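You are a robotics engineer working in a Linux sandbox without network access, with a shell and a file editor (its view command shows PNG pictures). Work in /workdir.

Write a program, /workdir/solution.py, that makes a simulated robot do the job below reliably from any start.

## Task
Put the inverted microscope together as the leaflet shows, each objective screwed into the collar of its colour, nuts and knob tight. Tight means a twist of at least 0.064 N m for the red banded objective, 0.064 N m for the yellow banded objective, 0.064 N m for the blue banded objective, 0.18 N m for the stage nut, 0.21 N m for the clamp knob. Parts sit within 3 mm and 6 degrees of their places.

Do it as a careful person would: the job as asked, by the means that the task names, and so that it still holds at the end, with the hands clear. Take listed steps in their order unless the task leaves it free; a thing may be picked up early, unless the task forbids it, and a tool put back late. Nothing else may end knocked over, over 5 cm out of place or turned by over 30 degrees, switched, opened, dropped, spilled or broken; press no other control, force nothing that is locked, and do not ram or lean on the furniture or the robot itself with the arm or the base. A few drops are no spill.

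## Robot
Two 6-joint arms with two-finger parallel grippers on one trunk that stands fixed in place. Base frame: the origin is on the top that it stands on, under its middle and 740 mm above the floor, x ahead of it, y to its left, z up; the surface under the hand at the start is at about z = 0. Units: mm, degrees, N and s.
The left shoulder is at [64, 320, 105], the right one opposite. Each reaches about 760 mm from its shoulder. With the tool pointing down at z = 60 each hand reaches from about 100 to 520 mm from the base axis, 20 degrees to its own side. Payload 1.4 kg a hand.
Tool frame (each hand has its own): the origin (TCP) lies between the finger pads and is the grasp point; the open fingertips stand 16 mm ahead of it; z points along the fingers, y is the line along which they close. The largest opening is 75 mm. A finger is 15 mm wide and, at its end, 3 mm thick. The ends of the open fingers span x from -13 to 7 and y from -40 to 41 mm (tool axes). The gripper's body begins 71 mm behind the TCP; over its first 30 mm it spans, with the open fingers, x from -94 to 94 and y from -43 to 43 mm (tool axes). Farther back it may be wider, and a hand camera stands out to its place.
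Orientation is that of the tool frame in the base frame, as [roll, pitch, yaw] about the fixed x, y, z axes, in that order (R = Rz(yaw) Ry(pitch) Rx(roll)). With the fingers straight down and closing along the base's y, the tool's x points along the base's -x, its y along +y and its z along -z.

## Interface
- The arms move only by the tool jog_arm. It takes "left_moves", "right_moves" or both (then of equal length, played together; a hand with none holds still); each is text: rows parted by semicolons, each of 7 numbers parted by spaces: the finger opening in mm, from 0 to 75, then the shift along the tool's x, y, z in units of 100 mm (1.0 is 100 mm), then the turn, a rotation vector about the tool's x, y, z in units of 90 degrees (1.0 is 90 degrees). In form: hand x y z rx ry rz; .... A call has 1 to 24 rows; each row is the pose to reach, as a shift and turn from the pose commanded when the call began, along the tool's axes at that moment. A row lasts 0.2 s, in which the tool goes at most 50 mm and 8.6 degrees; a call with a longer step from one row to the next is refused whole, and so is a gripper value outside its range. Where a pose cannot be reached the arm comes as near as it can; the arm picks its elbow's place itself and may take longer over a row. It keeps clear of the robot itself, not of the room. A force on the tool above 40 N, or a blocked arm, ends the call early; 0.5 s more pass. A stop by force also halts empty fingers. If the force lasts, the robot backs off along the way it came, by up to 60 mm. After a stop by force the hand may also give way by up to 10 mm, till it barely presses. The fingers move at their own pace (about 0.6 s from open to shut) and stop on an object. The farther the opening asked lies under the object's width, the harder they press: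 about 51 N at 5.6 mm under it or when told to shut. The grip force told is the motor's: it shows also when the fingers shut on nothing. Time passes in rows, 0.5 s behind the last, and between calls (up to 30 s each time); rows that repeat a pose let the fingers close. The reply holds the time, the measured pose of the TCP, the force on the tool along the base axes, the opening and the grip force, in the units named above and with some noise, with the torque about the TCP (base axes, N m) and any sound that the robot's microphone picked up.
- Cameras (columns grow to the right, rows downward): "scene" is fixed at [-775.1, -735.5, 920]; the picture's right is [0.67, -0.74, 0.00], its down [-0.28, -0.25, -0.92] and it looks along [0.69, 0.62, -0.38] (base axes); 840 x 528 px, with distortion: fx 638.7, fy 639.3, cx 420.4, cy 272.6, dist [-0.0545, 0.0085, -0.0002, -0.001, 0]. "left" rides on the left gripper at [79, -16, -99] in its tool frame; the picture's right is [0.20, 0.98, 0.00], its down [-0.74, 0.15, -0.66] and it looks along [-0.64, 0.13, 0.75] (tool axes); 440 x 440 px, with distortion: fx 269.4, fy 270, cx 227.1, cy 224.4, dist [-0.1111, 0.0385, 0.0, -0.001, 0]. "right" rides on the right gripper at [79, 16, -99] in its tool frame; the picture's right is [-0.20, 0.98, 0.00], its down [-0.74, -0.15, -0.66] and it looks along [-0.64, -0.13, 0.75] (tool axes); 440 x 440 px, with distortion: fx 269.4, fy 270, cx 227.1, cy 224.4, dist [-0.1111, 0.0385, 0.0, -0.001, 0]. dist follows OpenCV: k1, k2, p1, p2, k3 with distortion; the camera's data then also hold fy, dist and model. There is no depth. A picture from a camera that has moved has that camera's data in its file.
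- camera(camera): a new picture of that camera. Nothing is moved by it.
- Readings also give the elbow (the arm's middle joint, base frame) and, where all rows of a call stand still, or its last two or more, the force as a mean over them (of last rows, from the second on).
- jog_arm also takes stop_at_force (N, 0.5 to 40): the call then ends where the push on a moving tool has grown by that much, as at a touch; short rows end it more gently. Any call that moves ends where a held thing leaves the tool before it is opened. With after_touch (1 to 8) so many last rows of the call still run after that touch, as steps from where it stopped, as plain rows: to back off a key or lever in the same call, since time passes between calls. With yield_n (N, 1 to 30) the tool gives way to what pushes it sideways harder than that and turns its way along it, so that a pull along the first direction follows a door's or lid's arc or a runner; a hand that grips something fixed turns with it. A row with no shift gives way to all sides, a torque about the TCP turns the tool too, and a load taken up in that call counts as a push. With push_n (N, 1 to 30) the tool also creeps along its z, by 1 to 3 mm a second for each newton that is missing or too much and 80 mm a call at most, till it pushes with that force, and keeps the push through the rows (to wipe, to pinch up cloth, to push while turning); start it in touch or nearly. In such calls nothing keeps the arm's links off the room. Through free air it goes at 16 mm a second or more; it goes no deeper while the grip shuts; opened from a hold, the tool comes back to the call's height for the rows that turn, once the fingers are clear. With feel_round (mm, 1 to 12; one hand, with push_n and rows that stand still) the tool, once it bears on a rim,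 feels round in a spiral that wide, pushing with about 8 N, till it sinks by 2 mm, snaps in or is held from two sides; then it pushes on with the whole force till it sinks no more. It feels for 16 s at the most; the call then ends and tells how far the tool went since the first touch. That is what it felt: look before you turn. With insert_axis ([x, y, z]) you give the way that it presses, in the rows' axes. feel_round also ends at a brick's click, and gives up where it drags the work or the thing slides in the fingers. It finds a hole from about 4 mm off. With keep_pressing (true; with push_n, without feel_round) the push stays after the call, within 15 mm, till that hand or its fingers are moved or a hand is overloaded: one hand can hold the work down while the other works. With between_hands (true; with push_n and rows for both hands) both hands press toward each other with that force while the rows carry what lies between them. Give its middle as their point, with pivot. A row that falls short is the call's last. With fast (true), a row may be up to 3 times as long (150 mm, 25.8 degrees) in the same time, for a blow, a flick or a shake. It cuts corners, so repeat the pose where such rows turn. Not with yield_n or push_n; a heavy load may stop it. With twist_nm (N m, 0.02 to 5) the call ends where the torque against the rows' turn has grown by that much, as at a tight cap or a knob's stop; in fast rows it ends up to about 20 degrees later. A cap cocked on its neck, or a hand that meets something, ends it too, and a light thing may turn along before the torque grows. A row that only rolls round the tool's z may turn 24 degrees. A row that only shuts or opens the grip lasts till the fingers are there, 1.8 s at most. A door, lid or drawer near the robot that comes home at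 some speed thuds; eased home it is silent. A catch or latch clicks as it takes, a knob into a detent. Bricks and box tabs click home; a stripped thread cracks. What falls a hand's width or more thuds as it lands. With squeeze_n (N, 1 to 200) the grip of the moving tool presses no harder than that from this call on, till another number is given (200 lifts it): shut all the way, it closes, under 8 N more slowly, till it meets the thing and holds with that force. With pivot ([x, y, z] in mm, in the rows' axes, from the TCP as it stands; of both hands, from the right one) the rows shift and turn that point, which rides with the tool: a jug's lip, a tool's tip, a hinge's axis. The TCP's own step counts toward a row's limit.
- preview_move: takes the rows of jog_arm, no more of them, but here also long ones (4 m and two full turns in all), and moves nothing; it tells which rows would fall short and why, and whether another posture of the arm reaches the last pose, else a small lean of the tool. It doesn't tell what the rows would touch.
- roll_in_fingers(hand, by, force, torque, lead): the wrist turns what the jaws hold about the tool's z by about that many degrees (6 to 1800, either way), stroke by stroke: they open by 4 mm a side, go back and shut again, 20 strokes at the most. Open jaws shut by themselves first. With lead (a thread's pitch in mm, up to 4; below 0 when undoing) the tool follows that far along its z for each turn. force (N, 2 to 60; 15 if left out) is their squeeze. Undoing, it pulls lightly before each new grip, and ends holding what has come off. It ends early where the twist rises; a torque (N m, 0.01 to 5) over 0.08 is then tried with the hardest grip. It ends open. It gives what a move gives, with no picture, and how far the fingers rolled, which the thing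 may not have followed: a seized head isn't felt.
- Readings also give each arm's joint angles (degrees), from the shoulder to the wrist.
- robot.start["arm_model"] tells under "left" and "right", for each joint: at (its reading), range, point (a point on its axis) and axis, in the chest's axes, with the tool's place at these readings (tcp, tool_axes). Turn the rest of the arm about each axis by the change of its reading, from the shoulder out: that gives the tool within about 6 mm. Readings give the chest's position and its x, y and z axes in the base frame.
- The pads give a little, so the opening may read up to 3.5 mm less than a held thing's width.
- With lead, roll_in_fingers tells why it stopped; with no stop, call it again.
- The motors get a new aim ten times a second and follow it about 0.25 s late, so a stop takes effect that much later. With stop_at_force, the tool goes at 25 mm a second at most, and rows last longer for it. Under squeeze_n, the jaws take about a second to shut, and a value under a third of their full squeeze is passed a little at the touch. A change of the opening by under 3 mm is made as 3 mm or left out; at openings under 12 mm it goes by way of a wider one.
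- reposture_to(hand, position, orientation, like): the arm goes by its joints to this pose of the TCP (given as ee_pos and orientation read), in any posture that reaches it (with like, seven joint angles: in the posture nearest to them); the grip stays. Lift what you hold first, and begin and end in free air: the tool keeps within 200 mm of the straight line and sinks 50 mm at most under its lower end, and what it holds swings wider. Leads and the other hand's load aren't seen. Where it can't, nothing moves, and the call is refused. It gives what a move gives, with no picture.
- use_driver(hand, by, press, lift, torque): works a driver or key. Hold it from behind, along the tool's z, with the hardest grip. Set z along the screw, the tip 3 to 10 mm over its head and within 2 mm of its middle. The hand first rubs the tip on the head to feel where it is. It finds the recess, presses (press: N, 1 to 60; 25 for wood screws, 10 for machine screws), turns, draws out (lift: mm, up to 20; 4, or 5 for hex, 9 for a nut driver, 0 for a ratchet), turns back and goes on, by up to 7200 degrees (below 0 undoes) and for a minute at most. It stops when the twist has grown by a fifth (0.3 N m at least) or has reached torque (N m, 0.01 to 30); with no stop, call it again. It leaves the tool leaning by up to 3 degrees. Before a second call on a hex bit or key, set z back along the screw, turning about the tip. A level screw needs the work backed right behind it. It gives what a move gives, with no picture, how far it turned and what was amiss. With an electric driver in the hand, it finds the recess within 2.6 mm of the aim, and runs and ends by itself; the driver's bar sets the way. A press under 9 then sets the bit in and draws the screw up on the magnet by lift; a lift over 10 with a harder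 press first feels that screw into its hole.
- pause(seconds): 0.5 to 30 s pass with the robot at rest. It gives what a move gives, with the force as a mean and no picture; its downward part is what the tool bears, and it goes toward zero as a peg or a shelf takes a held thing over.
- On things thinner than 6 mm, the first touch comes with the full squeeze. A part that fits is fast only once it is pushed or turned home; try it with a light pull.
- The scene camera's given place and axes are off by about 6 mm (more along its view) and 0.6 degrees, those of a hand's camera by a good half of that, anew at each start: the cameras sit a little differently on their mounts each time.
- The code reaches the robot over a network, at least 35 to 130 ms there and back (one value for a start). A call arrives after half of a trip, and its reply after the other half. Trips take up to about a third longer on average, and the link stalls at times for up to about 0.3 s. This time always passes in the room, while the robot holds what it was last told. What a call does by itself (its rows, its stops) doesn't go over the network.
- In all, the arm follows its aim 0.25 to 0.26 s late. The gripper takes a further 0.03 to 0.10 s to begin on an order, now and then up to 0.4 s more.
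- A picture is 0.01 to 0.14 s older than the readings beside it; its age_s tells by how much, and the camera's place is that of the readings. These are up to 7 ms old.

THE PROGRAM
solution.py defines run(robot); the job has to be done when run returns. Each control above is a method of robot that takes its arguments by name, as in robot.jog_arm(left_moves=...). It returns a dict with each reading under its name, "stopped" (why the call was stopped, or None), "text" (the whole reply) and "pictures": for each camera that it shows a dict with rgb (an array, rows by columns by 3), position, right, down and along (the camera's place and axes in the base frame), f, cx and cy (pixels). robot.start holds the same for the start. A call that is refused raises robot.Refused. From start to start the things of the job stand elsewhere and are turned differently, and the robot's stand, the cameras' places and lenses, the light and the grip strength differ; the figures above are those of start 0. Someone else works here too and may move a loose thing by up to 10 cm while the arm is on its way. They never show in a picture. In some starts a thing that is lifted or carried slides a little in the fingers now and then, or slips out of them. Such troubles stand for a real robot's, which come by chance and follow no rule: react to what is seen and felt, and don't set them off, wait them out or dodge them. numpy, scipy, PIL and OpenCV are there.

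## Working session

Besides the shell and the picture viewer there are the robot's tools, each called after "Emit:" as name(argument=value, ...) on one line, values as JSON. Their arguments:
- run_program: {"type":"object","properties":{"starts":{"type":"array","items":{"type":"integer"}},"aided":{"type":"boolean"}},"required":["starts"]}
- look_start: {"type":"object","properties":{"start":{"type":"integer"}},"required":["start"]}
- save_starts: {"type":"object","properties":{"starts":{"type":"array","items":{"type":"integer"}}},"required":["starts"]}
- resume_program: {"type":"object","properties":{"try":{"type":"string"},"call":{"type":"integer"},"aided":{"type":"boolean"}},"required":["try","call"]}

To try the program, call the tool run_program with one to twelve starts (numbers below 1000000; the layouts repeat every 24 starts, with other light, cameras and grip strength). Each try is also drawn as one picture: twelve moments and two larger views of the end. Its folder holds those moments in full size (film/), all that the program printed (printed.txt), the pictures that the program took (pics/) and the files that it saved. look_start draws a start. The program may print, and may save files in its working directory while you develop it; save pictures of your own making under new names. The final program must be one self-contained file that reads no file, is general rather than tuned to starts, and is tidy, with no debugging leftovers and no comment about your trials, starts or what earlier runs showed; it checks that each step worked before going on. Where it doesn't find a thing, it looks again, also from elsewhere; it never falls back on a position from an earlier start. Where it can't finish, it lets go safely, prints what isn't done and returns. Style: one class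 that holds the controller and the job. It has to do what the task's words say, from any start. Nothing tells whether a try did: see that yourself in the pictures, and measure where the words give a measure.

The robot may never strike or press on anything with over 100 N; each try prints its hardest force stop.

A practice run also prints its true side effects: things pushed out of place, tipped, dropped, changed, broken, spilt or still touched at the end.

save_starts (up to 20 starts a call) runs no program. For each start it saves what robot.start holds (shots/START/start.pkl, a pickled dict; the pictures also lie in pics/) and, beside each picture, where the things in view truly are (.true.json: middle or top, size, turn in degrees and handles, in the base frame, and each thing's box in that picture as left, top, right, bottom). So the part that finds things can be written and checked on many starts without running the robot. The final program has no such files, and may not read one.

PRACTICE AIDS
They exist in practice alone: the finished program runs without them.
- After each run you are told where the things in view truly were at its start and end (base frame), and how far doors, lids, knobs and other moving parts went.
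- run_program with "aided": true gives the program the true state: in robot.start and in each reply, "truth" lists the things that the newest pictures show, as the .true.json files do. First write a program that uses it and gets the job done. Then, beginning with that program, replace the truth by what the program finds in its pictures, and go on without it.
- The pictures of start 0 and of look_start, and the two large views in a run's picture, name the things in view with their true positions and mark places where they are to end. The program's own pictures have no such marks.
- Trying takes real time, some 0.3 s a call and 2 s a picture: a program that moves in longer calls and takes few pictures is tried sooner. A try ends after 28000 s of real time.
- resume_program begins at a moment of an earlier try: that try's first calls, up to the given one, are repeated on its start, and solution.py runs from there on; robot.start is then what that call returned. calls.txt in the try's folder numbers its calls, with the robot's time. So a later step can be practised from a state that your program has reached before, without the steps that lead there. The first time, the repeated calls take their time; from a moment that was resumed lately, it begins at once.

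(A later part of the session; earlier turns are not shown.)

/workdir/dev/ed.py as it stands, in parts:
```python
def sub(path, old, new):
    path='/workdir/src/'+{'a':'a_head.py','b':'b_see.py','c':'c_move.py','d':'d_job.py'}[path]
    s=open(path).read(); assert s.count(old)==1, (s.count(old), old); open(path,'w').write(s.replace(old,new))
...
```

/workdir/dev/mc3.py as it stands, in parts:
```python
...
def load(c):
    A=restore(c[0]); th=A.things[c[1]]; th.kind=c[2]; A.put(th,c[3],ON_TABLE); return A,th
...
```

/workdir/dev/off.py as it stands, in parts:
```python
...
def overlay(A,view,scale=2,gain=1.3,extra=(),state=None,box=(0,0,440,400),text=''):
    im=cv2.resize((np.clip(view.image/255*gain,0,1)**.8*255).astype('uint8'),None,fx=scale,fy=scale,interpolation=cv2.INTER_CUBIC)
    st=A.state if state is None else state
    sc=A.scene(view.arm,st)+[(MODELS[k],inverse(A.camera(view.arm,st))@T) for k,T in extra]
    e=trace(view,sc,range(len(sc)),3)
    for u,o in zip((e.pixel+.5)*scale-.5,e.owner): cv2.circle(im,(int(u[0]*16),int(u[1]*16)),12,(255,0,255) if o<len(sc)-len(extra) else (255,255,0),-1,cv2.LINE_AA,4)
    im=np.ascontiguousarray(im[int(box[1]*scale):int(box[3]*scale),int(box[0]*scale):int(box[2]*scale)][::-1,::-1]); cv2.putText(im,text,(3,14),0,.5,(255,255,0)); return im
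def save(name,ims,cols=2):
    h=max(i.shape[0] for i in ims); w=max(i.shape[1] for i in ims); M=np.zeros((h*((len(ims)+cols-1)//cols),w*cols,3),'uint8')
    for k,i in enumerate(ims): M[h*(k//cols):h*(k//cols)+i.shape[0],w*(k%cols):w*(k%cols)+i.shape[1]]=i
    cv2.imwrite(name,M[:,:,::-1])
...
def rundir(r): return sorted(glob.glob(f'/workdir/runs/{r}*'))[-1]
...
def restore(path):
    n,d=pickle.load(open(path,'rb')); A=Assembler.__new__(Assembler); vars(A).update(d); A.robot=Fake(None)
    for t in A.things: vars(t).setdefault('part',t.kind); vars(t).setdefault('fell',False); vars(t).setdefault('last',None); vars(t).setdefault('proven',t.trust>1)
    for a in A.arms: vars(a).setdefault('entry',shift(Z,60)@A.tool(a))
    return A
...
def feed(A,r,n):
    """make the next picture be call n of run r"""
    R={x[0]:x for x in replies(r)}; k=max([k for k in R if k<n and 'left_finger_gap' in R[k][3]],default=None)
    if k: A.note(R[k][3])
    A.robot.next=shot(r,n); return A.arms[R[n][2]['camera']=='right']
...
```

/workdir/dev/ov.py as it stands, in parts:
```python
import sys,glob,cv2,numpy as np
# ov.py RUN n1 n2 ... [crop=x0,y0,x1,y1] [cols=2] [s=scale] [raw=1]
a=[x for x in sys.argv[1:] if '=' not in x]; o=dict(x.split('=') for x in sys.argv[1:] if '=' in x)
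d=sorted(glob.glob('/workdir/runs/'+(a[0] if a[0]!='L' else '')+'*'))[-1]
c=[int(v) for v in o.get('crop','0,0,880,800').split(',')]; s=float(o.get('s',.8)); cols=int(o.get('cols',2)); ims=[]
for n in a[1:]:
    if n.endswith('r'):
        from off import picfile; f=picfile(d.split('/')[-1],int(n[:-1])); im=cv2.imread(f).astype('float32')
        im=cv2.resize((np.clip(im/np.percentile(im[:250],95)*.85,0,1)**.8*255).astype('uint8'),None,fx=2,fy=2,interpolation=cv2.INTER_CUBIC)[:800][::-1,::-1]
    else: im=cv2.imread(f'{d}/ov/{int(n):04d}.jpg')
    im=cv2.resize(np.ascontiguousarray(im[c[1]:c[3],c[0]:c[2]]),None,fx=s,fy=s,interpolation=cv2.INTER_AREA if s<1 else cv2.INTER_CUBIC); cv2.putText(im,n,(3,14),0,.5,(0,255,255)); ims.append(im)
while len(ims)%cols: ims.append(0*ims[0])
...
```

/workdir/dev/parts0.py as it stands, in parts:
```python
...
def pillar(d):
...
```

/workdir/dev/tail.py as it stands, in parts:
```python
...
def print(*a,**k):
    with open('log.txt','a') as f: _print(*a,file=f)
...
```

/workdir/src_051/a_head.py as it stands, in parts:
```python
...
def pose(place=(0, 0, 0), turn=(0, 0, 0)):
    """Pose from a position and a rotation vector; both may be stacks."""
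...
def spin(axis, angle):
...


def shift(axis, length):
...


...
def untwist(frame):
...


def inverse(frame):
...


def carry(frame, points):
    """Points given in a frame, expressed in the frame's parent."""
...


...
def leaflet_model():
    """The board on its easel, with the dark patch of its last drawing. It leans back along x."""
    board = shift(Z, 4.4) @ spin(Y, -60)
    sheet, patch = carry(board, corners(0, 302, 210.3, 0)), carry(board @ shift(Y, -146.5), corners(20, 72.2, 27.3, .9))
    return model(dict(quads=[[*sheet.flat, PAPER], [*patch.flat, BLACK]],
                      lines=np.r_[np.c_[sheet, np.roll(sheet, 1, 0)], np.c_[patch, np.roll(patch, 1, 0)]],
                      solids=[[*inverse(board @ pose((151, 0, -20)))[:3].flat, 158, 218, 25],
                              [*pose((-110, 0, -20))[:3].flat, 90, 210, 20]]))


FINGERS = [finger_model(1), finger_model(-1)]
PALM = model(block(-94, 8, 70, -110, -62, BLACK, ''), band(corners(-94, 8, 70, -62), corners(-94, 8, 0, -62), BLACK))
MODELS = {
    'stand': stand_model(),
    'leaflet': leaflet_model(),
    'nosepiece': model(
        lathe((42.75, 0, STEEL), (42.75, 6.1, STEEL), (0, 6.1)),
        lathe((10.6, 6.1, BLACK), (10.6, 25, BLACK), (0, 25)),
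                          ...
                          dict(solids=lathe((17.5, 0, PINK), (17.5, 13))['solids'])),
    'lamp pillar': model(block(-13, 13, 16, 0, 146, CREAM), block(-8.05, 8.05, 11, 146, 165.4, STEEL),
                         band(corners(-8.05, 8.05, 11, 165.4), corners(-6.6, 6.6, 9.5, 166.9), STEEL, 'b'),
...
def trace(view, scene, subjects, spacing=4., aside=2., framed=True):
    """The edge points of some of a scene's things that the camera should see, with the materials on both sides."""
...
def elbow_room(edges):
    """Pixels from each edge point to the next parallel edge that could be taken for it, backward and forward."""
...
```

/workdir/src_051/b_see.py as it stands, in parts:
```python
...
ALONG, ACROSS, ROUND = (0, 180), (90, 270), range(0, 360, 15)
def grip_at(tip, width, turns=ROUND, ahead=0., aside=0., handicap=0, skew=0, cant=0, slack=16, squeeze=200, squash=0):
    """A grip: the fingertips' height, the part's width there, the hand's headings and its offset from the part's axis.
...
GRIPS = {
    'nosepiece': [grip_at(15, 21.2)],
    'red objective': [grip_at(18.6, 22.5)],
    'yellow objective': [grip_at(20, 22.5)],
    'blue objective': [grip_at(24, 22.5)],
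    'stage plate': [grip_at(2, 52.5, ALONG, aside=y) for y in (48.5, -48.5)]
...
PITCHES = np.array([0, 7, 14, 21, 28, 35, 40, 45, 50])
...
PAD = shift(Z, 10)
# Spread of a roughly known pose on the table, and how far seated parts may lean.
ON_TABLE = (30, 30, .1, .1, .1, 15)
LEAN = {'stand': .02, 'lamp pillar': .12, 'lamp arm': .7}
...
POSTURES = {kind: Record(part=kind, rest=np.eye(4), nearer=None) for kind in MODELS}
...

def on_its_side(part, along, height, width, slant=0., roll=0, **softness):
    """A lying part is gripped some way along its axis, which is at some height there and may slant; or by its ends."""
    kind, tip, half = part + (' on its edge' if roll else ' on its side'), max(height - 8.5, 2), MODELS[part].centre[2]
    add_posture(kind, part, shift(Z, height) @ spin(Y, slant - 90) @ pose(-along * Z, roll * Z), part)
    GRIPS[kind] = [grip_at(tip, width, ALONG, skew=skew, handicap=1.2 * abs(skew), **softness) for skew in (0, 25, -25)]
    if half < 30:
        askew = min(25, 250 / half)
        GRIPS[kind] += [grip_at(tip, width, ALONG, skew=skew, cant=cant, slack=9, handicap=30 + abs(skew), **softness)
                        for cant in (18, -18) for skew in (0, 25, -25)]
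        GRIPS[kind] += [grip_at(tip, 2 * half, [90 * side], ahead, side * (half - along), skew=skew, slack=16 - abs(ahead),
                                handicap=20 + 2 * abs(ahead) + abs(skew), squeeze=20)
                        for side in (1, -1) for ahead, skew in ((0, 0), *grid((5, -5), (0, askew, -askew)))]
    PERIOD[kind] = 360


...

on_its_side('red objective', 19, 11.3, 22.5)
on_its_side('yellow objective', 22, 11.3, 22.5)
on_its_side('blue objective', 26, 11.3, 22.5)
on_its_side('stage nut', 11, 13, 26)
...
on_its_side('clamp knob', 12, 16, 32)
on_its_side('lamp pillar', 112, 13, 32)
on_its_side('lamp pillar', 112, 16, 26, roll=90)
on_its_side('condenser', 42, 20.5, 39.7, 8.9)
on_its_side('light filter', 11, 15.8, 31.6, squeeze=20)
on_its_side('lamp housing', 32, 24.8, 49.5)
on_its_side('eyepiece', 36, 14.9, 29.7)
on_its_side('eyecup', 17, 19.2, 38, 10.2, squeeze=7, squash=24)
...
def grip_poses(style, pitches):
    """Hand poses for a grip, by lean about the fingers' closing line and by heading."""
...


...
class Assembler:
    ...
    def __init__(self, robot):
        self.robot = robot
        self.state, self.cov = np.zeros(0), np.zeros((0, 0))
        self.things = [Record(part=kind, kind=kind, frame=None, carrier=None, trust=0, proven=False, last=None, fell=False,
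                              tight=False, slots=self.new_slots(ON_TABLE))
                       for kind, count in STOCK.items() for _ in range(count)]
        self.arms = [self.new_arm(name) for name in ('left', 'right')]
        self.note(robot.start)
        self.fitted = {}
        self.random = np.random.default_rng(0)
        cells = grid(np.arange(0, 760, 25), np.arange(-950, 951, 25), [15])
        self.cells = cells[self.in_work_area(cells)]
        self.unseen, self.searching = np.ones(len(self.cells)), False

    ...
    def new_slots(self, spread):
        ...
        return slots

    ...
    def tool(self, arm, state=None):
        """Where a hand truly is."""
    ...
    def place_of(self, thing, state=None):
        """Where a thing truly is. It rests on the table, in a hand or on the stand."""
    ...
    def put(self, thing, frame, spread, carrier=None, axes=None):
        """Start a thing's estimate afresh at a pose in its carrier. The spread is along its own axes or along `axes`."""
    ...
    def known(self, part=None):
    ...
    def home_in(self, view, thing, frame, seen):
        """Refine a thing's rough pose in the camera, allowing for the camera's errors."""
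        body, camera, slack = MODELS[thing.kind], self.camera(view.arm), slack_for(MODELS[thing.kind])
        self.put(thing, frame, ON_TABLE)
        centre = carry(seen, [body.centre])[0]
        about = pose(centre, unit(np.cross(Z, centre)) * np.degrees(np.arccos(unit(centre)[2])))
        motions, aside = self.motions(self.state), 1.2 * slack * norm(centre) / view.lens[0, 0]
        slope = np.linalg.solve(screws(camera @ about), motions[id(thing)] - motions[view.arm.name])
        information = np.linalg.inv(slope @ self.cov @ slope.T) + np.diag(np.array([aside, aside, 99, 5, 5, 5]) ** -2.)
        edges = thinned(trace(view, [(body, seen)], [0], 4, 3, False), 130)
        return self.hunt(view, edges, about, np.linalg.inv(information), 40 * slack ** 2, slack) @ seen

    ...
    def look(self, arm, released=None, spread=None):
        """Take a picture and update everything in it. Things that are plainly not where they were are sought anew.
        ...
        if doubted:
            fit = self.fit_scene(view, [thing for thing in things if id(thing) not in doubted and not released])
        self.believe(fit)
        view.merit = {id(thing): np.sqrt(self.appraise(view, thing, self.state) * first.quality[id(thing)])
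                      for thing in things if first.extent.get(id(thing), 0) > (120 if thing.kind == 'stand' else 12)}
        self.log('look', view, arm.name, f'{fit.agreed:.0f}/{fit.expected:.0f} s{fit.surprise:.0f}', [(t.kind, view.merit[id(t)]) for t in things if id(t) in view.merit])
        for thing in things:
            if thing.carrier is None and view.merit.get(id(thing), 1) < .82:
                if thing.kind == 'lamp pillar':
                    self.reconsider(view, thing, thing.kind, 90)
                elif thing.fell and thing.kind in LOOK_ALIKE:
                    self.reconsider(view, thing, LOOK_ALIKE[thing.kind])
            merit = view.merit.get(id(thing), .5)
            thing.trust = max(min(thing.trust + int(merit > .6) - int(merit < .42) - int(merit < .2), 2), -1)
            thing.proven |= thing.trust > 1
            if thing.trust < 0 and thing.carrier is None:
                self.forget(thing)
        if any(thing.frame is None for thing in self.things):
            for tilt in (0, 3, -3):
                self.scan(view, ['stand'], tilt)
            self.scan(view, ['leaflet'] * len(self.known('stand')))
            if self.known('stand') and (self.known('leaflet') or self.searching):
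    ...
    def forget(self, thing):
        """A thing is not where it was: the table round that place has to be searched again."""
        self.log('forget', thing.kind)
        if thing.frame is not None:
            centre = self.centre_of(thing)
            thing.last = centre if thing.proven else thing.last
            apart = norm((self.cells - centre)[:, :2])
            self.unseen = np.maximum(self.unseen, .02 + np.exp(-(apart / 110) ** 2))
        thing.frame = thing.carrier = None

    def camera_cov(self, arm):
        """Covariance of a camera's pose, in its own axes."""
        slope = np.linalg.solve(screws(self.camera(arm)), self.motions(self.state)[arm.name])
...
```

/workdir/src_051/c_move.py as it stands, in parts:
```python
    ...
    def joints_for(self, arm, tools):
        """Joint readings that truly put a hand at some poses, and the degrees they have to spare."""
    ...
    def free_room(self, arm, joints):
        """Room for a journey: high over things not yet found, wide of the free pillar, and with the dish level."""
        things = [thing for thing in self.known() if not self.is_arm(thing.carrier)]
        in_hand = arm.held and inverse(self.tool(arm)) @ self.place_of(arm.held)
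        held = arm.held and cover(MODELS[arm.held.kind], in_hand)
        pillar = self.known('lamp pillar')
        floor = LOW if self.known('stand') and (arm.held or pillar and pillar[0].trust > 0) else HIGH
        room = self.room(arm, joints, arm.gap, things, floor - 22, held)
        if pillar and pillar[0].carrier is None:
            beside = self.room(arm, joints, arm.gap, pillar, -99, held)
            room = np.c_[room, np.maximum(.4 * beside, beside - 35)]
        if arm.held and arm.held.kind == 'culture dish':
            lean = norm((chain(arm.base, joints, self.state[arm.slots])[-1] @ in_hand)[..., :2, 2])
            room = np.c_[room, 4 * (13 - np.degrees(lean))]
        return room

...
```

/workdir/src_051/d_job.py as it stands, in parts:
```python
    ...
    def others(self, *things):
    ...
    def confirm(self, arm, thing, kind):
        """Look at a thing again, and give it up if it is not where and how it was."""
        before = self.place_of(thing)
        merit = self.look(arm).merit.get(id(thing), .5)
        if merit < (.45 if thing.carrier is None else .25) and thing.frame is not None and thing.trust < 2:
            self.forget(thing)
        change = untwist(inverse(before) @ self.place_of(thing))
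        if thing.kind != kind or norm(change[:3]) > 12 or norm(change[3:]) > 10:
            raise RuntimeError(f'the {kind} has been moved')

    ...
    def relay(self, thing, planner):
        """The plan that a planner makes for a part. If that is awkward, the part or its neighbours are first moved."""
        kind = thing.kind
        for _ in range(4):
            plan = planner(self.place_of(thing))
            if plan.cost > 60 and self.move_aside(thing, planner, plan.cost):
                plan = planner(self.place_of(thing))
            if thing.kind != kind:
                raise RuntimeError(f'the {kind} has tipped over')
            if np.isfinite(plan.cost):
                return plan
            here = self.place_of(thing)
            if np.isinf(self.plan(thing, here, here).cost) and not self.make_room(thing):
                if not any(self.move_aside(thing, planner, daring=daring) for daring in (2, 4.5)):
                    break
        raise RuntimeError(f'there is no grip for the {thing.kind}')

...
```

View /workdir/v/a.png

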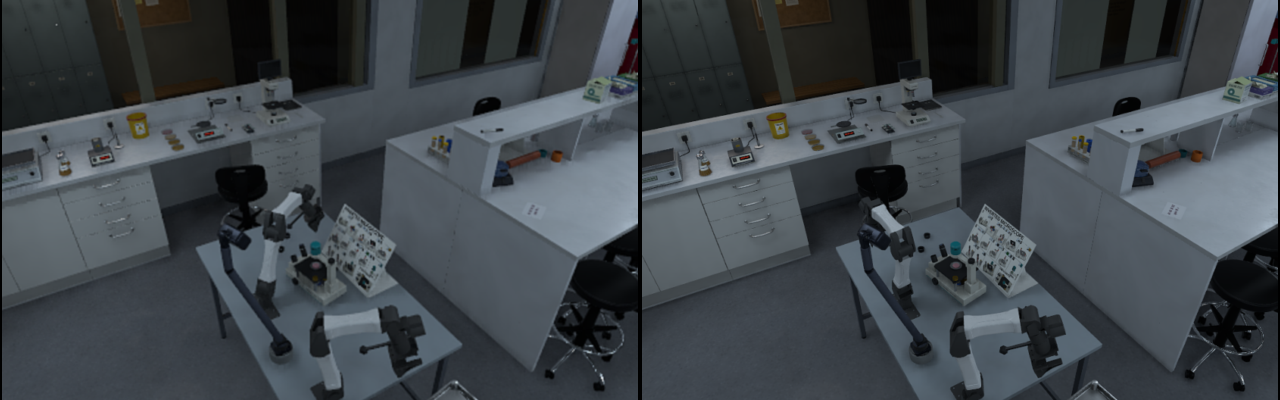

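```bash
cd /workdir/dev; cat ed.py; cat u18.py; ls ../runs/051_start73/ck | sort -n | tail -22 | tr '\n' ' '
```

```text
def sub(path, old, new):
    path='/workdir/src/'+{'a':'a_head.py','b':'b_see.py','c':'c_move.py','d':'d_job.py'}[path]
    s=open(path).read(); assert s.count(old)==1, (s.count(old), old); open(path,'w').write(s.replace(old,new))
def redef(path, name, new):
    """replace a method (or top-level def) by name"""
    import re
    path='/workdir/src/'+{'a':'a_head.py','b':'b_see.py','c':'c_move.py','d':'d_job.py'}[path]
    s=open(path).read(); m=re.search(r'^( *)def '+name+r'\(.*?(?=\n\n+ {0,4}(?:def |@|# ---|class |[A-Z_]+ = )|\Z)',s,re.S|re.M); assert m,name
    if new: s=s[:m.start()]+new.strip('\n')+s[m.end():]
    else: s=s[:m.start()]+s[m.end():].lstrip('\n')
    open(path,'w').write(s.rstrip('\n')+'\n')
from off import *
import re
r='046_start22'
L=open(rundir(r)+'/log.txt').read(); n=re.search(r'\[(\d+) \d+s\] CK stage nut 1 done',L)[1]
A=restore(f'{rundir(r)}/ck/{n}.pkl')
lf=A.known('leaflet')[0]; F=A.place_of(lf)
th=[t for t in A.known('stage nut') if t.carrier is None][0]
th.kind='stage nut on its side'
class Took(Exception): pass
def take(thing,p): raise Took(thing.kind,round(float(p.cost)),p.arm.name,p.style.skew,p.style.cant,np.round(p.style.place),p.pitch)
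A.take=take; VERB[0]=0
for xy in ((-13,-18),(-16,-18),(-20,-18)):
  for yaw in (85,95,110):
    A.put(th,F@pose((*xy,0),yaw*Z),ON_TABLE); here=A.place_of(th)
    t=time.process_time()
    try: A.stand_up(th)
    except (Took,RuntimeError) as e: print(xy,yaw,e,round(time.process_time()-t,1),flush=True)
686.pkl 698.pkl 708.pkl 721.pkl 732.pkl 742.pkl 770.pkl 783.pkl 846.pkl 888.pkl 892.pkl 894.pkl 896.pkl 898.pkl 900.pkl 902.pkl 904.pkl 906.pkl 908.pkl 910.pkl 912.pkl 914.pkl 
```

```bash
cd /workdir/dev; cat > w1.py <<'E'
from off import *
r='051_start73'
A=restore(f'{rundir(r)}/ck/896.pkl')
lf=A.known('leaflet')[0]; F=A.place_of(lf)
th=[t for t in A.known('eyepiece') if t.carrier is None][0]
print(untwist(F), untwist(inverse(F)@A.place_of(th)), A.arms[0].base[:3,3])
part=inverse(F)@A.place_of(th)@POSTURES[th.kind].rest
print('ends',carry(part,[(0,0,0),(0,0,22),(0,0,54)]))
here=A.place_of(th); oth=A.others(th)
def show():
  for style in GRIPS[th.kind]:
    grips=grip_poses(style,PITCHES); tools=here@spin(Z,style.skew)@grips
    arm=A.arms[0]; poses=shift(Z,np.array([0,.3,1])*66)@tools[...,None,:,:]
    j,sp=A.joints_for(arm,poses); room=A.room(arm,j,style.gap,oth,-8).min(-1); ok=sp.min(-1)>2
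    room=np.minimum(room.min(-1),room[...,-1]-6)
    print(np.round(style.place),style.width,style.skew,style.cant,'reach',ok.sum(),'room',room[ok].max(initial=-99).round(1))
MODELS['leaflet'].solids[1]=[*pose((-85,0,-1))[:3].flat,85,210,1]
show()
print('barrel')
GRIPS[th.kind]=[grip_at(6.4,22.6,ALONG,ahead=a,skew=s,cant=c,slack=9) for a in (28,-28) for s in (0,25,-25) for c in (0,18,-18,30,-30)]
show()
E
(ulimit -v 2500000; timeout 250 python3 w1.py)
```

```text
[504.15 292.52   0.05   0.     0.     1.47] [ 84.46 213.86  -0.08  -0.02   0.01 127.69] [ 60.1 300.1   0. ]
ends [[ 62.45 242.35  14.81]
 [ 75.9  224.94  14.82]
 [ 95.46 199.62  14.83]]
[0. 0. 6.] 29.7 0 0 reach 0 room -99.0
[0. 0. 6.] 29.7 25 0 reach 3 room -32.6
[0. 0. 6.] 29.7 -25 0 reach 0 room -99.0
[0. 0. 8.] 29.7 0 18 reach 6 room -29.6
[ 0.  0. 10.] 29.7 25 18 reach 6 room -32.9
[ 0.  0. 10.] 29.7 -25 18 reach 1 room -53.3
[0. 0. 8.] 29.7 0 -18 reach 1 room -50.8
[ 0.  0. 10.] 29.7 25 -18 reach 0 room -99.0
[ 0.  0. 10.] 29.7 -25 -18 reach 4 room -53.2
[ 0. -9.  6.] 54.0 0 0 reach 0 room -99.0
[ 5. -9.  6.] 54.0 0.0 0 reach 0 room -99.0
[ 5. -9.  6.] 54.0 9.25925925925926 0 reach 0 room -99.0
[ 5. -9.  6.] 54.0 -9.25925925925926 0 reach 0 room -99.0
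[-5. -9.  6.] 54.0 0.0 0 reach 0 room -99.0
[-5. -9.  6.] 54.0 9.25925925925926 0 reach 0 room -99.0
[-5. -9.  6.] 54.0 -9.25925925925926 0 reach 0 room -99.0
[0. 9. 6.] 54.0 0 0 reach 4 room -36.0
[5. 9. 6.] 54.0 0.0 0 reach 4 room -39.0
[5. 9. 6.] 54.0 9.25925925925926 0 reach 4 room -42.8
[5. 9. 6.] 54.0 -9.25925925925926 0 reach 4 room -36.8
[-5.  9.  6.] 54.0 0.0 0 reach 5 room -36.6
[-5.  9.  6.] 54.0 9.25925925925926 0 reach 4 room -37.7
[-5.  9.  6.] 54.0 -9.25925925925926 0 reach 5 room -36.2
barrel
[28.  0.  6.] 22.6 0 0 reach 0 room -99.0
[28.  0.  7.] 22.6 0 18 reach 6 room -35.9
[28.  0.  7.] 22.6 0 -18 reach 2 room -50.5
[28.  0. 10.] 22.6 0 30 reach 9 room -34.5
[28.  0. 10.] 22.6 0 -30 reach 4 room -48.7
[28.  0.  6.] 22.6 25 0 reach 2 room -36.4
[28.  0.  9.] 22.6 25 18 reach 5 room -38.9
[28.  0.  9.] 22.6 25 -18 reach 0 room -99.0
[28.  0. 14.] 22.6 25 30 reach 7 room -36.0
[28.  0. 14.] 22.6 25 -30 reach 0 room -99.0
[28.  0.  6.] 22.6 -25 0 reach 0 room -99.0
[28.  0.  9.] 22.6 -25 18 reach 2 room -53.4
[28.  0.  9.] 22.6 -25 -18 reach 5 room -52.9
[28.  0. 14.] 22.6 -25 30 reach 8 room -34.0
[28.  0. 14.] 22.6 -25 -30 reach 9 room -23.0
[-28.   0.   6.] 22.6 0 0 reach 0 room -99.0
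[-28.   0.   7.] 22.6 0 18 reach 7 room -7.5
[-28.   0.   7.] 22.6 0 -18 reach 0 room -99.0
[-28.   0.  10.] 22.6 0 30 reach 9 room -10.5
[-28.   0.  10.] 22.6 0 -30 reach 3 room -50.6
[-28.   0.   6.] 22.6 25 0 reach 4 room -20.1
[-28.   0.   9.] 22.6 25 18 reach 7 room -24.9
[-28.   0.   9.] 22.6 25 -18 reach 0 room -99.0
[-28.   0.  14.] 22.6 25 30 reach 9 room -26.3
[-28.   0.  14.] 22.6 25 -30 reach 0 room -99.0
[-28.   0.   6.] 22.6 -25 0 reach 0 room -99.0
[-28.   0.   9.] 22.6 -25 18 reach 0 room -99.0
[-28.   0.   9.] 22.6 -25 -18 reach 3 room -51.7
[-28.   0.  14.] 22.6 -25 30 reach 5 room -9.1
[-28.   0.  14.] 22.6 -25 -30 reach 9 room -34.9
```

```bash
cd /workdir; for d in runs/05[01]_start*; do echo "$d: $(grep -E 'turned|forget lamp pillar$' $d/log.txt | sed -E 's/ [0-9]+s\]//; s/lamp pillar/P/g' | tr '\n' ' ' | cut -c1-260)"; done
```

```text
runs/050_start44: [21 forget P [475 forget P 
runs/050_start45: [19 forget P [34 turned P P 0.73 0.82 
runs/050_start46: 
runs/050_start47: 
runs/050_start59: 
runs/050_start61: 
runs/050_start70: 
runs/050_start74: [20 turned P P 0.6 0.68 [35 turned P P 0.63 0.76 
runs/050_start75: 
runs/050_start76: 
runs/050_start77: 
runs/050_start78: 
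runs/051_start62: 
runs/051_start63: [220 turned P P 0.7 0.78 [338 turned P P 0.65 0.81 [340 turned P P 0.5 0.75 [347 turned P P 0.68 0.82 [453 forget P 
runs/051_start64: 
runs/051_start65: 
runs/051_start66: 
runs/051_start72: 
runs/051_start73: 
runs/051_start79: 
runs/051_start80: [331 turned P P 0.6 0.71 [461 turned P P 0.45 0.81 
runs/051_start81: 
runs/051_start82: 
runs/051_start84: 
```

```bash
cd /workdir/dev; cp -r ../src ../src_051 2>/dev/null; grep -nE "turned|pillar[0-9]+" ../runs/051_start80/log.txt | cut -c1-160; grep -n -B3 -A3 "475 .*forget" ../runs/050_start44/log.txt | cut -c1-160;  python3 ov.py 051_start80 331 461 s=0.6 cols=2; cp ../v/a.png ../v/b.png; python3 ov.py 050_start74 20 35 s=0.6 cols=2; python3 - <<'E'
import cv2,numpy as np
cv2.imwrite('/workdir/v/a.png',np.hstack([cv2.imread('/workdir/v/a.png'),cv2.imread('/workdir/v/b.png')]))
E
```

```text
19:[13 36s] look left 280/313 s9 plate80 nut76 nut75 dish48 pillar80
37:[22 69s] look left 445/501 s7 stand81 plate74 pillar84 arm85
39:[24 73s] look left 241/276 s8 stand79 plate79 nut74 nut59 pillar81
47:[34 99s] look left 224/248 s4 plate79 dish74 pillar71
50:[36 104s] look left 205/258 s17 plate82 dish54 pillar66 arm72 filter52
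52:[38 108s] look left 281/329 s12 plate81 dish69 pillar74 arm74 filter57
207:[214 497s] look left 326/362 s4 plate82 dish62 pillar83 arm79 filter70
208:[216 502s] look left 265/299 s3 plate81 pillar75 arm73 filter65
210:[220 508s] look left 262/313 s12 plate75 dish69 pillar79 arm86 filter72
213:[224 525s] look left 393/450 s5 stand84 plate75 nut71 pillar78 arm84
215:[226 528s] look left 395/466 s5 stand83 plate72 nut73 pillar73 arm84
223:[233 540s] look left 424/493 s2 stand85 plate71 nut63 pillar70 arm84
298:[322 735s] look left 173/200 s2 nut79 pillar68 arm77
299:[324 740s] look left 158/169 s1 nut73 pillar80 arm75
302:[328 746s] look left 174/200 s6 nut76 pillar71 arm79
305:[331 753s] look left 550/658 s4 stand79 nosepiece52 plate72 nut60 pillar57 arm80 housing76
306:[331 753s] turned lamp pillar lamp pillar 0.6 0.71
419:[461 1030s] look left 109/193 s7 pillar38 arm68
420:[461 1030s] turned lamp pillar lamp pillar 0.45 0.81
425:[467 1040s] look left 93/129 s10 pillar72 arm70
426:[469 1045s] look left 192/240 s4 pillar77 arm72
429:[472 1050s] look left 101/153 s3 pillar60 arm69
434:[474 1056s] look left 293/386 s4 plate78 nut48 ring67 dish76 pillar60 arm80
438:[476 1060s] look left 286/382 s2 plate82 nut47 ring63 pillar59 arm78
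443:[481 1070s] look left 293/383 s2 plate79 nut47 ring61 pillar60 arm80
459:[495 1095s] look left 442/561 s16 nosepiece53 plate78 nut41 nut71 ring54 dish59 pillar55 arm84
461:[499 1102s] look left 89/144 s1 pillar60
473:[511 1126s] look left 253/385 s4 plate74 nut37 ring82 pillar60 arm63
476:[513 1130s] look left 310/430 s3 plate78 nut44 ring69 dish75 pillar68 arm61
485:[520 1142s] look left 302/421 s10 plate81 nut54 ring58 dish73 pillar64 arm59
500:[537 1175s] look left 270/399 s5 plate73 ring74 dish76 pillar77 arm51 knob69
502:[539 1178s] look left 306/461 s6 plate77 nut23 ring66 dish73 pillar77 arm48 knob76
507:[543 1183s] look left 303/473 s10 plate81 nut36 ring65 dish77 pillar73 arm39 knob74
514:[550 1192s] look left 367/488 s15 plate75 nut31 ring58 dish38 pillar75 arm61 knob75 condenser77 housing69
515:[552 1195s] look left 434/548 s5 plate75 nut47 nut63 ring61 dish36 pillar77 arm68 knob67 condenser75 housing71
519:[561 1213s] look left 422/533 s2 plate71 nut43 nut63 ring55 dish44 pillar70 arm67 knob67 condenser66 housing68
524:[568 1227s] look left 415/540 s2 plate71 nut44 nut60 ring55 dish34 pillar71 arm66 knob68 condenser69 housing67
529:[575 1243s] look left 416/533 s2 plate70 nut45 nut60 ring55 dish35 pillar69 arm66 knob67 condenser73 housing68
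534:[582 1258s] look left 411/538 s1 plate73 nut44 nut60 ring59 dish41 pillar72 arm66 knob67 condenser73 housing68
539:[589 1273s] look left 416/535 s2 plate69 nut44 nut55 ring54 dish38 pillar71 arm66 knob66 condenser71 housing66
544:[596 1289s] look left 412/540 s1 plate70 nut43 nut56 ring53 dish46 pillar74 arm64 knob62 condenser69 housing65
549:[603 1305s] look left 402/531 s2 plate69 nut47 nut60 ring58 dish41 pillar73 arm62 knob63 condenser66 housing64
554:[610 1320s] look left 415/527 s2 plate63 nut45 nut53 ring53 dish33 pillar70 arm64 knob59 condenser65 housing62
559:[617 1337s] look left 409/529 s2 plate69 nut46 nut59 ring59 dish32 pillar77 arm66 knob61 condenser69 housing66
564:[624 1354s] look left 396/526 s2 plate68 nut45 nut57 ring56 dish35 pillar79 arm64 knob60 condenser71 housing65
569:[631 1372s] look left 396/522 s5 plate68 nut46 nut57 ring55 dish37 pillar77 arm65 knob64 condenser71 housing66
431-[472 1067s] plan lamp pillar left cost 26.21 pitch 35 width 26 skew 0 [-51.   4. 104.  40. -16.  29.]
432-[472 1067s] travel left [[-71.  14.  79.  72.  52. -71.] [-67.   6.  65.  69.  27. -32.] [-50.   6.  81.  61. -16.  29.]] 13 [5.6  9.67] 20
433-[475 1074s] look left 110/141 s4 pillar33 arm71 filter57
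434:[475 1074s] forget lamp pillar
435-[475 1074s] CK TROUBLE the lamp pillar is not where it was
436-Trouble: the lamp pillar is not where it was.
437-[478 1079s] travel left [[-50.   8.  74.  66. -15.  29.] [-54. -21. 101.  71. -10.  24.]] 1 [43.23 27.98] 20
```

View /workdir/v/a.png

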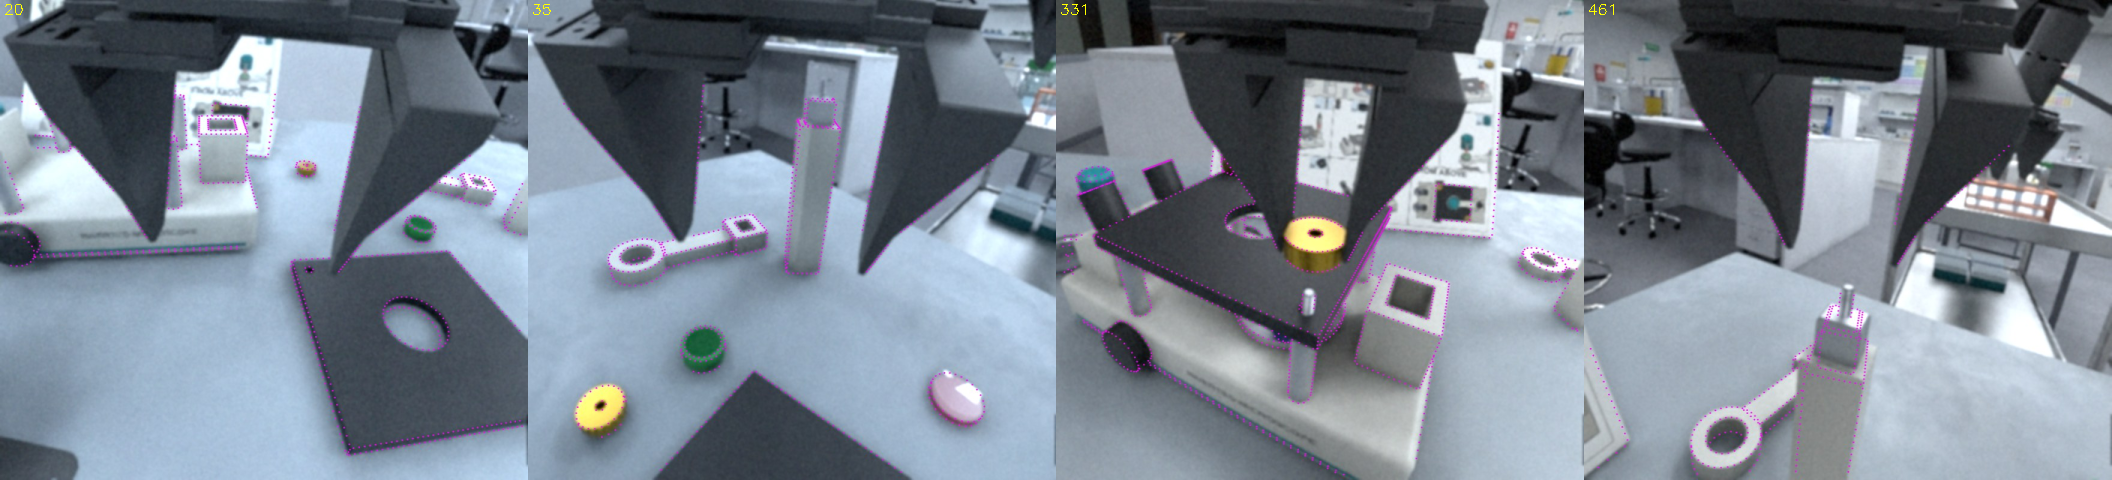

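```bash
cd /workdir/dev; cat > fix8.py <<'E'
from ed import *
# A: only turn the pillar's model on a full sight of it
sub('b',"""                if thing.kind == 'lamp pillar':
                    self.reconsider""","""                if thing.kind == 'lamp pillar' and first.extent[id(thing)] > 55:
                    self.reconsider""")
# B: a pillar that was given up still has to be kept clear of
sub('b',"""        self.fitted = {}
        self.random""","""        self.fitted, self.ghosts = {}, []
        self.random""")
sub('b','''        """A thing is not where it was: the table round that place has to be searched again."""''',
'''        """A thing is not where it was: the table round that place has to be searched again.

        The tall pillar leaves a ghost there, which the arms go round until it is found.
        """''')
sub('b',"""            self.unseen = np.maximum(self.unseen, .02 + np.exp(-(apart / 110) ** 2))
        thing.frame = thing.carrier = None""","""            self.unseen = np.maximum(self.unseen, .02 + np.exp(-(apart / 110) ** 2))
            if thing.kind == 'lamp pillar' and thing.carrier is None:
                self.ghosts = [Record(**vars(thing))]
        thing.frame = thing.carrier = None
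        thing.lenience = min(thing.lenience + .05 * thing.fell, .15)""")
sub('b',"tight=False, slots=self.new_slots(ON_TABLE))","lenience=0, tight=False, slots=self.new_slots(ON_TABLE))")
sub('b',"int(merit < .42) - int(merit < .2)","int(merit < .42 - thing.lenience) - int(merit < .2)")
sub('d',"if merit < (.45 if thing.carrier is None else .25) and","if merit < (.45 - thing.lenience if thing.carrier is None else .25) and")
sub('c',"""        if pillar and pillar[0].carrier is None:
            beside = self.room(arm, joints, arm.gap, pillar, -99, held)""","""        free = [thing for thing in pillar or self.ghosts if thing.carrier is None]
        if free:
            beside = self.room(arm, joints, arm.gap, free, -99, held)""")
# E: the easel's foot is a thin plate
sub('a',"[*pose((-110, 0, -20))[:3].flat, 90, 210, 20]]","[*pose((-100, 0, -1))[:3].flat, 100, 210, 1]]")
E
python3 fix8.py
sed -i "s/vars(t).setdefault('last',None);/vars(t).setdefault('last',None); vars(t).setdefault('lenience',0);/; s/    for a in A.arms: vars(a).setdefault('entry'/    vars(A).setdefault('ghosts',[])\n    for a in A.arms: vars(a).setdefault('entry'/" off.py; cat tail.py
```

```text
# ================= development only =================
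import os, pickle, time, traceback
np.set_printoptions(precision=2, suppress=True, linewidth=200)
_print=print
def print(*a,**k):
    with open('log.txt','a') as f: _print(*a,file=f)
class Proxy:
    def __init__(s, robot, n=0):
        s.r=robot; s.start=robot.start; s.Refused=robot.Refused; s.n=n; s.t=robot.start.get('t',0); s.replies=[]
    def __getattr__(s, name):
        def call(**kw):
            o=getattr(s.r,name)(**kw); s.n+=1; s.t=o.get('t',s.t); s.last=o
            s.replies.append((s.n,name,kw,{k:v for k,v in o.items() if k!='pictures'}))
            ex=[x for x in o['text'].split('\n') if x.strip() and not x.startswith(('stops so far','left_','right_','t:','chest','left joints','right joints'))]
            if name!='camera' and (ex or o['stopped']): print(f'   [{s.n}] TEXT',[x[:110] for x in ex] or o['stopped'])
            return o
        return call
def overlay_(A,view,scale=2):
    im=cv2.resize((np.clip(view.image/np.percentile(view.image[:250],95)*.85,0,1)**.8*255).astype('uint8'),None,fx=scale,fy=scale,interpolation=cv2.INTER_CUBIC)
    sc=A.scene(view.arm,A.state); e=trace(view,sc,range(len(sc)),4)
    for u in (e.pixel+.5)*scale-.5: cv2.circle(im,(int(u[0]*16),int(u[1]*16)),12,(255,0,255),-1,cv2.LINE_AA,4)
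    return np.ascontiguousarray(im[:400*scale][::-1,::-1,::-1])
def dump_(A,path):
    d={k:v for k,v in vars(A).items() if k!='robot'}
    for arm in A.arms:
        if hasattr(arm,'view'): arm.view.maps={}
    pickle.dump((A.robot.n,d),open(path,'wb'))
LOOKS=[]; SHORT={k:(p.part.split()[0] if 'objective' in k else p.part.split()[-1])+('' if k==p.part else '~' if 'its' in k else '^') for k,p in POSTURES.items()}
def log_(A,*w):
    n=A.robot.n
    if w[0]=='look':
        os.makedirs('ov',exist_ok=True); cv2.imwrite(f'ov/{n:04d}.jpg',overlay_(A,w[1]),[1,88]); v=w[1]; w=w[:1]+w[2:]
        LOOKS.append(dict(n=n,arm=v.arm.name,gap=v.arm.gap,cam=A.camera(v.arm),tool=A.tool(v.arm),read=v.arm.read,things=[(t.kind,A.place_of(t),'hand' if A.is_arm(t.carrier) else t.carrier and t.carrier.kind,v.merit.get(id(t))) for t in A.known()]))
    if w[:2]==('CK','TROUBLE') and isinstance(w[2],ValueError): print(traceback.format_exc()[-700:])
    if w[0]=='CK':
        os.makedirs('ck',exist_ok=True); dump_(A,f'ck/{n}.pkl')
    w=[' '.join(f'{SHORT[k]}{round(100*m)}' for k,m in x) if isinstance(x,list) and x and isinstance(x[0],tuple) else x for x in w]
    print(f'[{n} {A.robot.t:.0f}s]',*[round(float(x),2) if isinstance(x,(float,np.floating)) else str(x).replace('\n','') for x in w])
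Assembler.log=log_
def run(robot):
    t=time.time(); res=None
    if robot.start.get('t',0)>0 or 'arm_model' not in robot.start:
        L=[l.split() for l in open('/workdir/dev/resume.txt') if l.strip()]; C=[pickle.load(open(l[0],'rb')) for l in L]
        k=np.argmin([sum(norm(a.read[:3,3]-robot.start[a.name+'_ee_pos']) for a in c[1]['arms']) for c in C]); res=L[k]
        n,d=C[k]; A=Assembler.__new__(Assembler); vars(A).update(d); A.robot=Proxy(robot,n); print('resumed',res)
        for th in A.things: vars(th).setdefault('part',th.kind); vars(th).setdefault('fell',False); vars(th).setdefault('last',None); vars(th).setdefault('proven',th.trust>1)
        for a in A.arms: vars(a).setdefault('least_gap',getattr(a,'width',0)-6); vars(a).setdefault('entry',shift(Z,60)@A.tool(a))
    if not res: A=Assembler(Proxy(robot))
    try:
        if res and len(res)>1: exec(open(res[1]).read(),{**globals(),'A':A})
        elif os.path.exists('/workdir/dev/script.py'): exec(open('/workdir/dev/script.py').read(),{**globals(),'A':A})
        else: A.assemble()
    except Exception: print(traceback.format_exc()[-900:]); _print(traceback.format_exc()[-120:])
    pickle.dump(A.robot.replies,open('replies.pkl','wb')); dump_(A,'end.pkl'); pickle.dump(LOOKS,open('looks.pkl','wb'))
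    for th in A.known(): print('END',th.kind,untwist(A.place_of(th)),th.carrier.kind if th.carrier is not None and not A.is_arm(th.carrier) else '')
    _print('real time',round(time.time()-t),'cpu',round(time.process_time()))
```

```bash
cd /workdir/dev; cat > fix9.py <<'E'
from ed import *
sub('b',"""            if thing.kind == 'lamp pillar' and thing.carrier is None:
                self.ghosts""","""            if thing.kind == 'lamp pillar' and thing.carrier is None:
                self.put(thing, self.place_of(thing), ON_TABLE)
                self.ghosts""")
E
python3 fix9.py
sed -i "s/vars(th).setdefault('last',None);/vars(th).setdefault('last',None); vars(th).setdefault('lenience',0); vars(A).setdefault('ghosts',[]);/" tail.py
cat > w2.py <<'E'
from off import *
import re
# extents of the pillar in the views that turned it
for r,ns in (('051_start63',(220,338,340,347,446)),('051_start80',(331,461)),('050_start74',(20,35)),('050_start45',(34,)),('050_start44',(475,))):
    L={l['n']:l for l in pickle.load(open(rundir(r)+'/looks.pkl','rb'))}
    A=restore(rundir(r)+'/end.pkl')
    for n in ns:
        l=L[n]; arm=A.arms[0]; v=arm.view
        T=[t[1] for t in l['things'] if t[0]=='lamp pillar'][0]; ci=inverse(l['cam']); tool=ci@l['tool']
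        sc=[(f,tool@shift(Y,s*l['gap']/2)) for f,s in zip(FINGERS,(1,-1))]+[(PALM,tool),(MODELS['lamp pillar'],ci@T)]
        e=trace(v,sc,[3]); room=elbow_room(e)
        print(r,n,(np.where(e.sides[:,0]==e.sides[:,1],.3,1)*np.where(room.min(1)>2.2,1,.2)).sum().round())
E
(ulimit -v 2500000; timeout 250 python3 w2.py)
```

```text
051_start63 220 33.0
051_start63 338 146.0
051_start63 340 17.0
051_start63 347 15.0
051_start63 446 70.0
051_start80 331 15.0
051_start80 461 116.0
050_start74 20 16.0
050_start74 35 102.0
050_start45 34 31.0
050_start44 475 109.0
```

```bash
cd /workdir/dev; cat > fix10.py <<'E'
from ed import *
sub('b',"""# Spread of a roughly known pose on the table, and how far seated parts may lean.
ON_TABLE = (30, 30, .1, .1, .1, 15)""","""# Spread of a roughly known pose on the table, the same with one end propped up, and how far seated parts may lean.
ON_TABLE, PROPPED = (30, 30, .1, .1, .1, 15), (30, 30, 6, .1, 3, 15)""")
sub('b',"""        self.put(thing, frame, ON_TABLE)
        guess = seen""","""        self.put(thing, frame, PROPPED if thing.kind.startswith('lamp pillar on') else ON_TABLE)
        guess = seen""")
sub('b',"def on_its_side(part, along, height, width, slant=0., roll=0, **softness):","def on_its_side(part, along, height, width, slant=0., roll=0, ends=(), **softness):")
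sub('b','''    """A lying part is gripped some way along its axis, which is at some height there and may slant; or by its ends."""''',
'''    """A lying part is gripped some way along its axis, which is at some height there and may slant; or endwise.

    `ends` are other places along it, with their widths, for when its middle is hemmed in.
    """''')
sub('b',"""    if half < 30:
        askew""","""    GRIPS[kind] += [grip_at(tip, girth, [90 - 90 * side], side * (along - place), cant=cant, slack=9, handicap=40)
                    for place, girth in ends for side in (1, -1) for cant in (0, 18, -18)[:1 if half > 30 else 3]]
    if half < 30:
        askew""")
sub('b',"on_its_side('red objective', 19, 11.3, 22.5)","on_its_side('red objective', 19, 11.3, 22.5, ends=[(8, 22.5)])")
sub('b',"on_its_side('yellow objective', 22, 11.3, 22.5)","on_its_side('yellow objective', 22, 11.3, 22.5, ends=[(8, 22.5)])")
sub('b',"on_its_side('blue objective', 26, 11.3, 22.5)","on_its_side('blue objective', 26, 11.3, 22.5, ends=[(8, 22.5), (35, 22.5)])")
sub('b',"on_its_side('lamp pillar', 112, 13, 32)","on_its_side('lamp pillar', 112, 13, 32, ends=[(55, 32)])")
sub('b',"on_its_side('lamp pillar', 112, 16, 26, roll=90)","on_its_side('lamp pillar', 112, 16, 26, roll=90, ends=[(55, 26)])")
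sub('b',"on_its_side('lamp housing', 32, 24.8, 49.5)","on_its_side('lamp housing', 32, 24.8, 49.5, ends=[(10, 49.5)])")
sub('b',"on_its_side('eyepiece', 36, 14.9, 29.7)","on_its_side('eyepiece', 36, 14.9, 29.7, ends=[(7, 22.6), (22, 29.7)])")
sub('d',"for daring in (2, 4.5)","for daring in (2, 4.5, 9)")
E
python3 fix10.py
cat > w3.py <<'E'
from off import *
r='051_start63'
A=restore(f'{rundir(r)}/ck/557.pkl'); ims=[]
for n in (563,565,567,569,571,575,588,590,594,603,605,609):
    arm=feed(A,r,n); v=A.look(arm); print(n,[(t.kind,t.trust,untwist(A.place_of(t))) for t in A.known('lamp pillar')])
    if n in (565,571,575,594,605,609): ims.append(overlay(A,v,1.4))
save('/workdir/v/a.png',ims,3)
E
(ulimit -v 2500000; timeout 400 python3 w3.py)
```

```text
look left 146/193 s3 plate71 arm68
FOUND lamp pillar on its side 0.69 [ 458.26  -73.56    0.33 -179.59] ['lamp pillar 0.45', 'lamp pillar on its side 0.69', 'lamp pillar on its side 0.61', 'lamp pillar on its side 0.63', 'lamp pillar on its side 0.61', 'lamp pillar on its side 0.47', 'lamp pillar on its edge 0.47']
563 [('lamp pillar on its side', 0, array([ 458.26,  -73.56,    0.33,   -0.27,   -0.03, -179.59]))]
look left 110/147 s2 side63 arm81 filter56
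565 [('lamp pillar on its side', 1, array([ 457.85,  -73.05,    0.9 ,   -0.76,   -0.05, -179.71]))]
look left 122/161 s24 side56 arm75
567 [('lamp pillar on its side', 1, array([ 456.81,  -71.39,    2.73,   -1.53,   -0.05, -179.91]))]
look left 149/172 s3 side76 arm73
569 [('lamp pillar on its side', 2, array([ 456.56,  -71.13,    2.92,   -1.8 ,   -0.07, -179.97]))]
look left 147/169 s6 side71 arm76
571 [('lamp pillar on its side', 2, array([456.08, -70.95,   3.36,   2.01,   0.08, 179.82]))]
look right 103/149 s2 side24 arm59
575 [('lamp pillar on its side', 1, array([456.09, -70.95,   3.36,   2.01,   0.08, 179.82]))]
look left 141/177 s3 side60 arm79 filter63
588 [('lamp pillar on its side', 2, array([455.99, -70.83,   3.64,   1.94,   0.1 , 179.8 ]))]
look left 134/179 s4 side56 arm80 filter66
590 [('lamp pillar on its side', 2, array([456.06, -70.82,   3.7 ,   1.73,   0.1 , 179.88]))]
look right 98/143 s5 side22 arm58
594 [('lamp pillar on its side', 1, array([456.04, -70.82,   3.7 ,   1.74,   0.1 , 179.88]))]
look left 410/517 s6 nosepiece50 plate71 nut72 nut65 ring62 side75 arm76
603 [('lamp pillar on its side', 2, array([ 456.08,  -70.71,    3.78,   -1.54,   -0.13, -179.98]))]
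look left 125/155 s6 side69 arm73
605 [('lamp pillar on its side', 2, array([455.96, -70.68,   3.97,   1.45,   0.14, 179.94]))]
look right 103/152 s1 side25 arm59
609 [('lamp pillar on its side', 1, array([455.95, -70.68,   3.97,   1.45,   0.14, 179.94]))]
```

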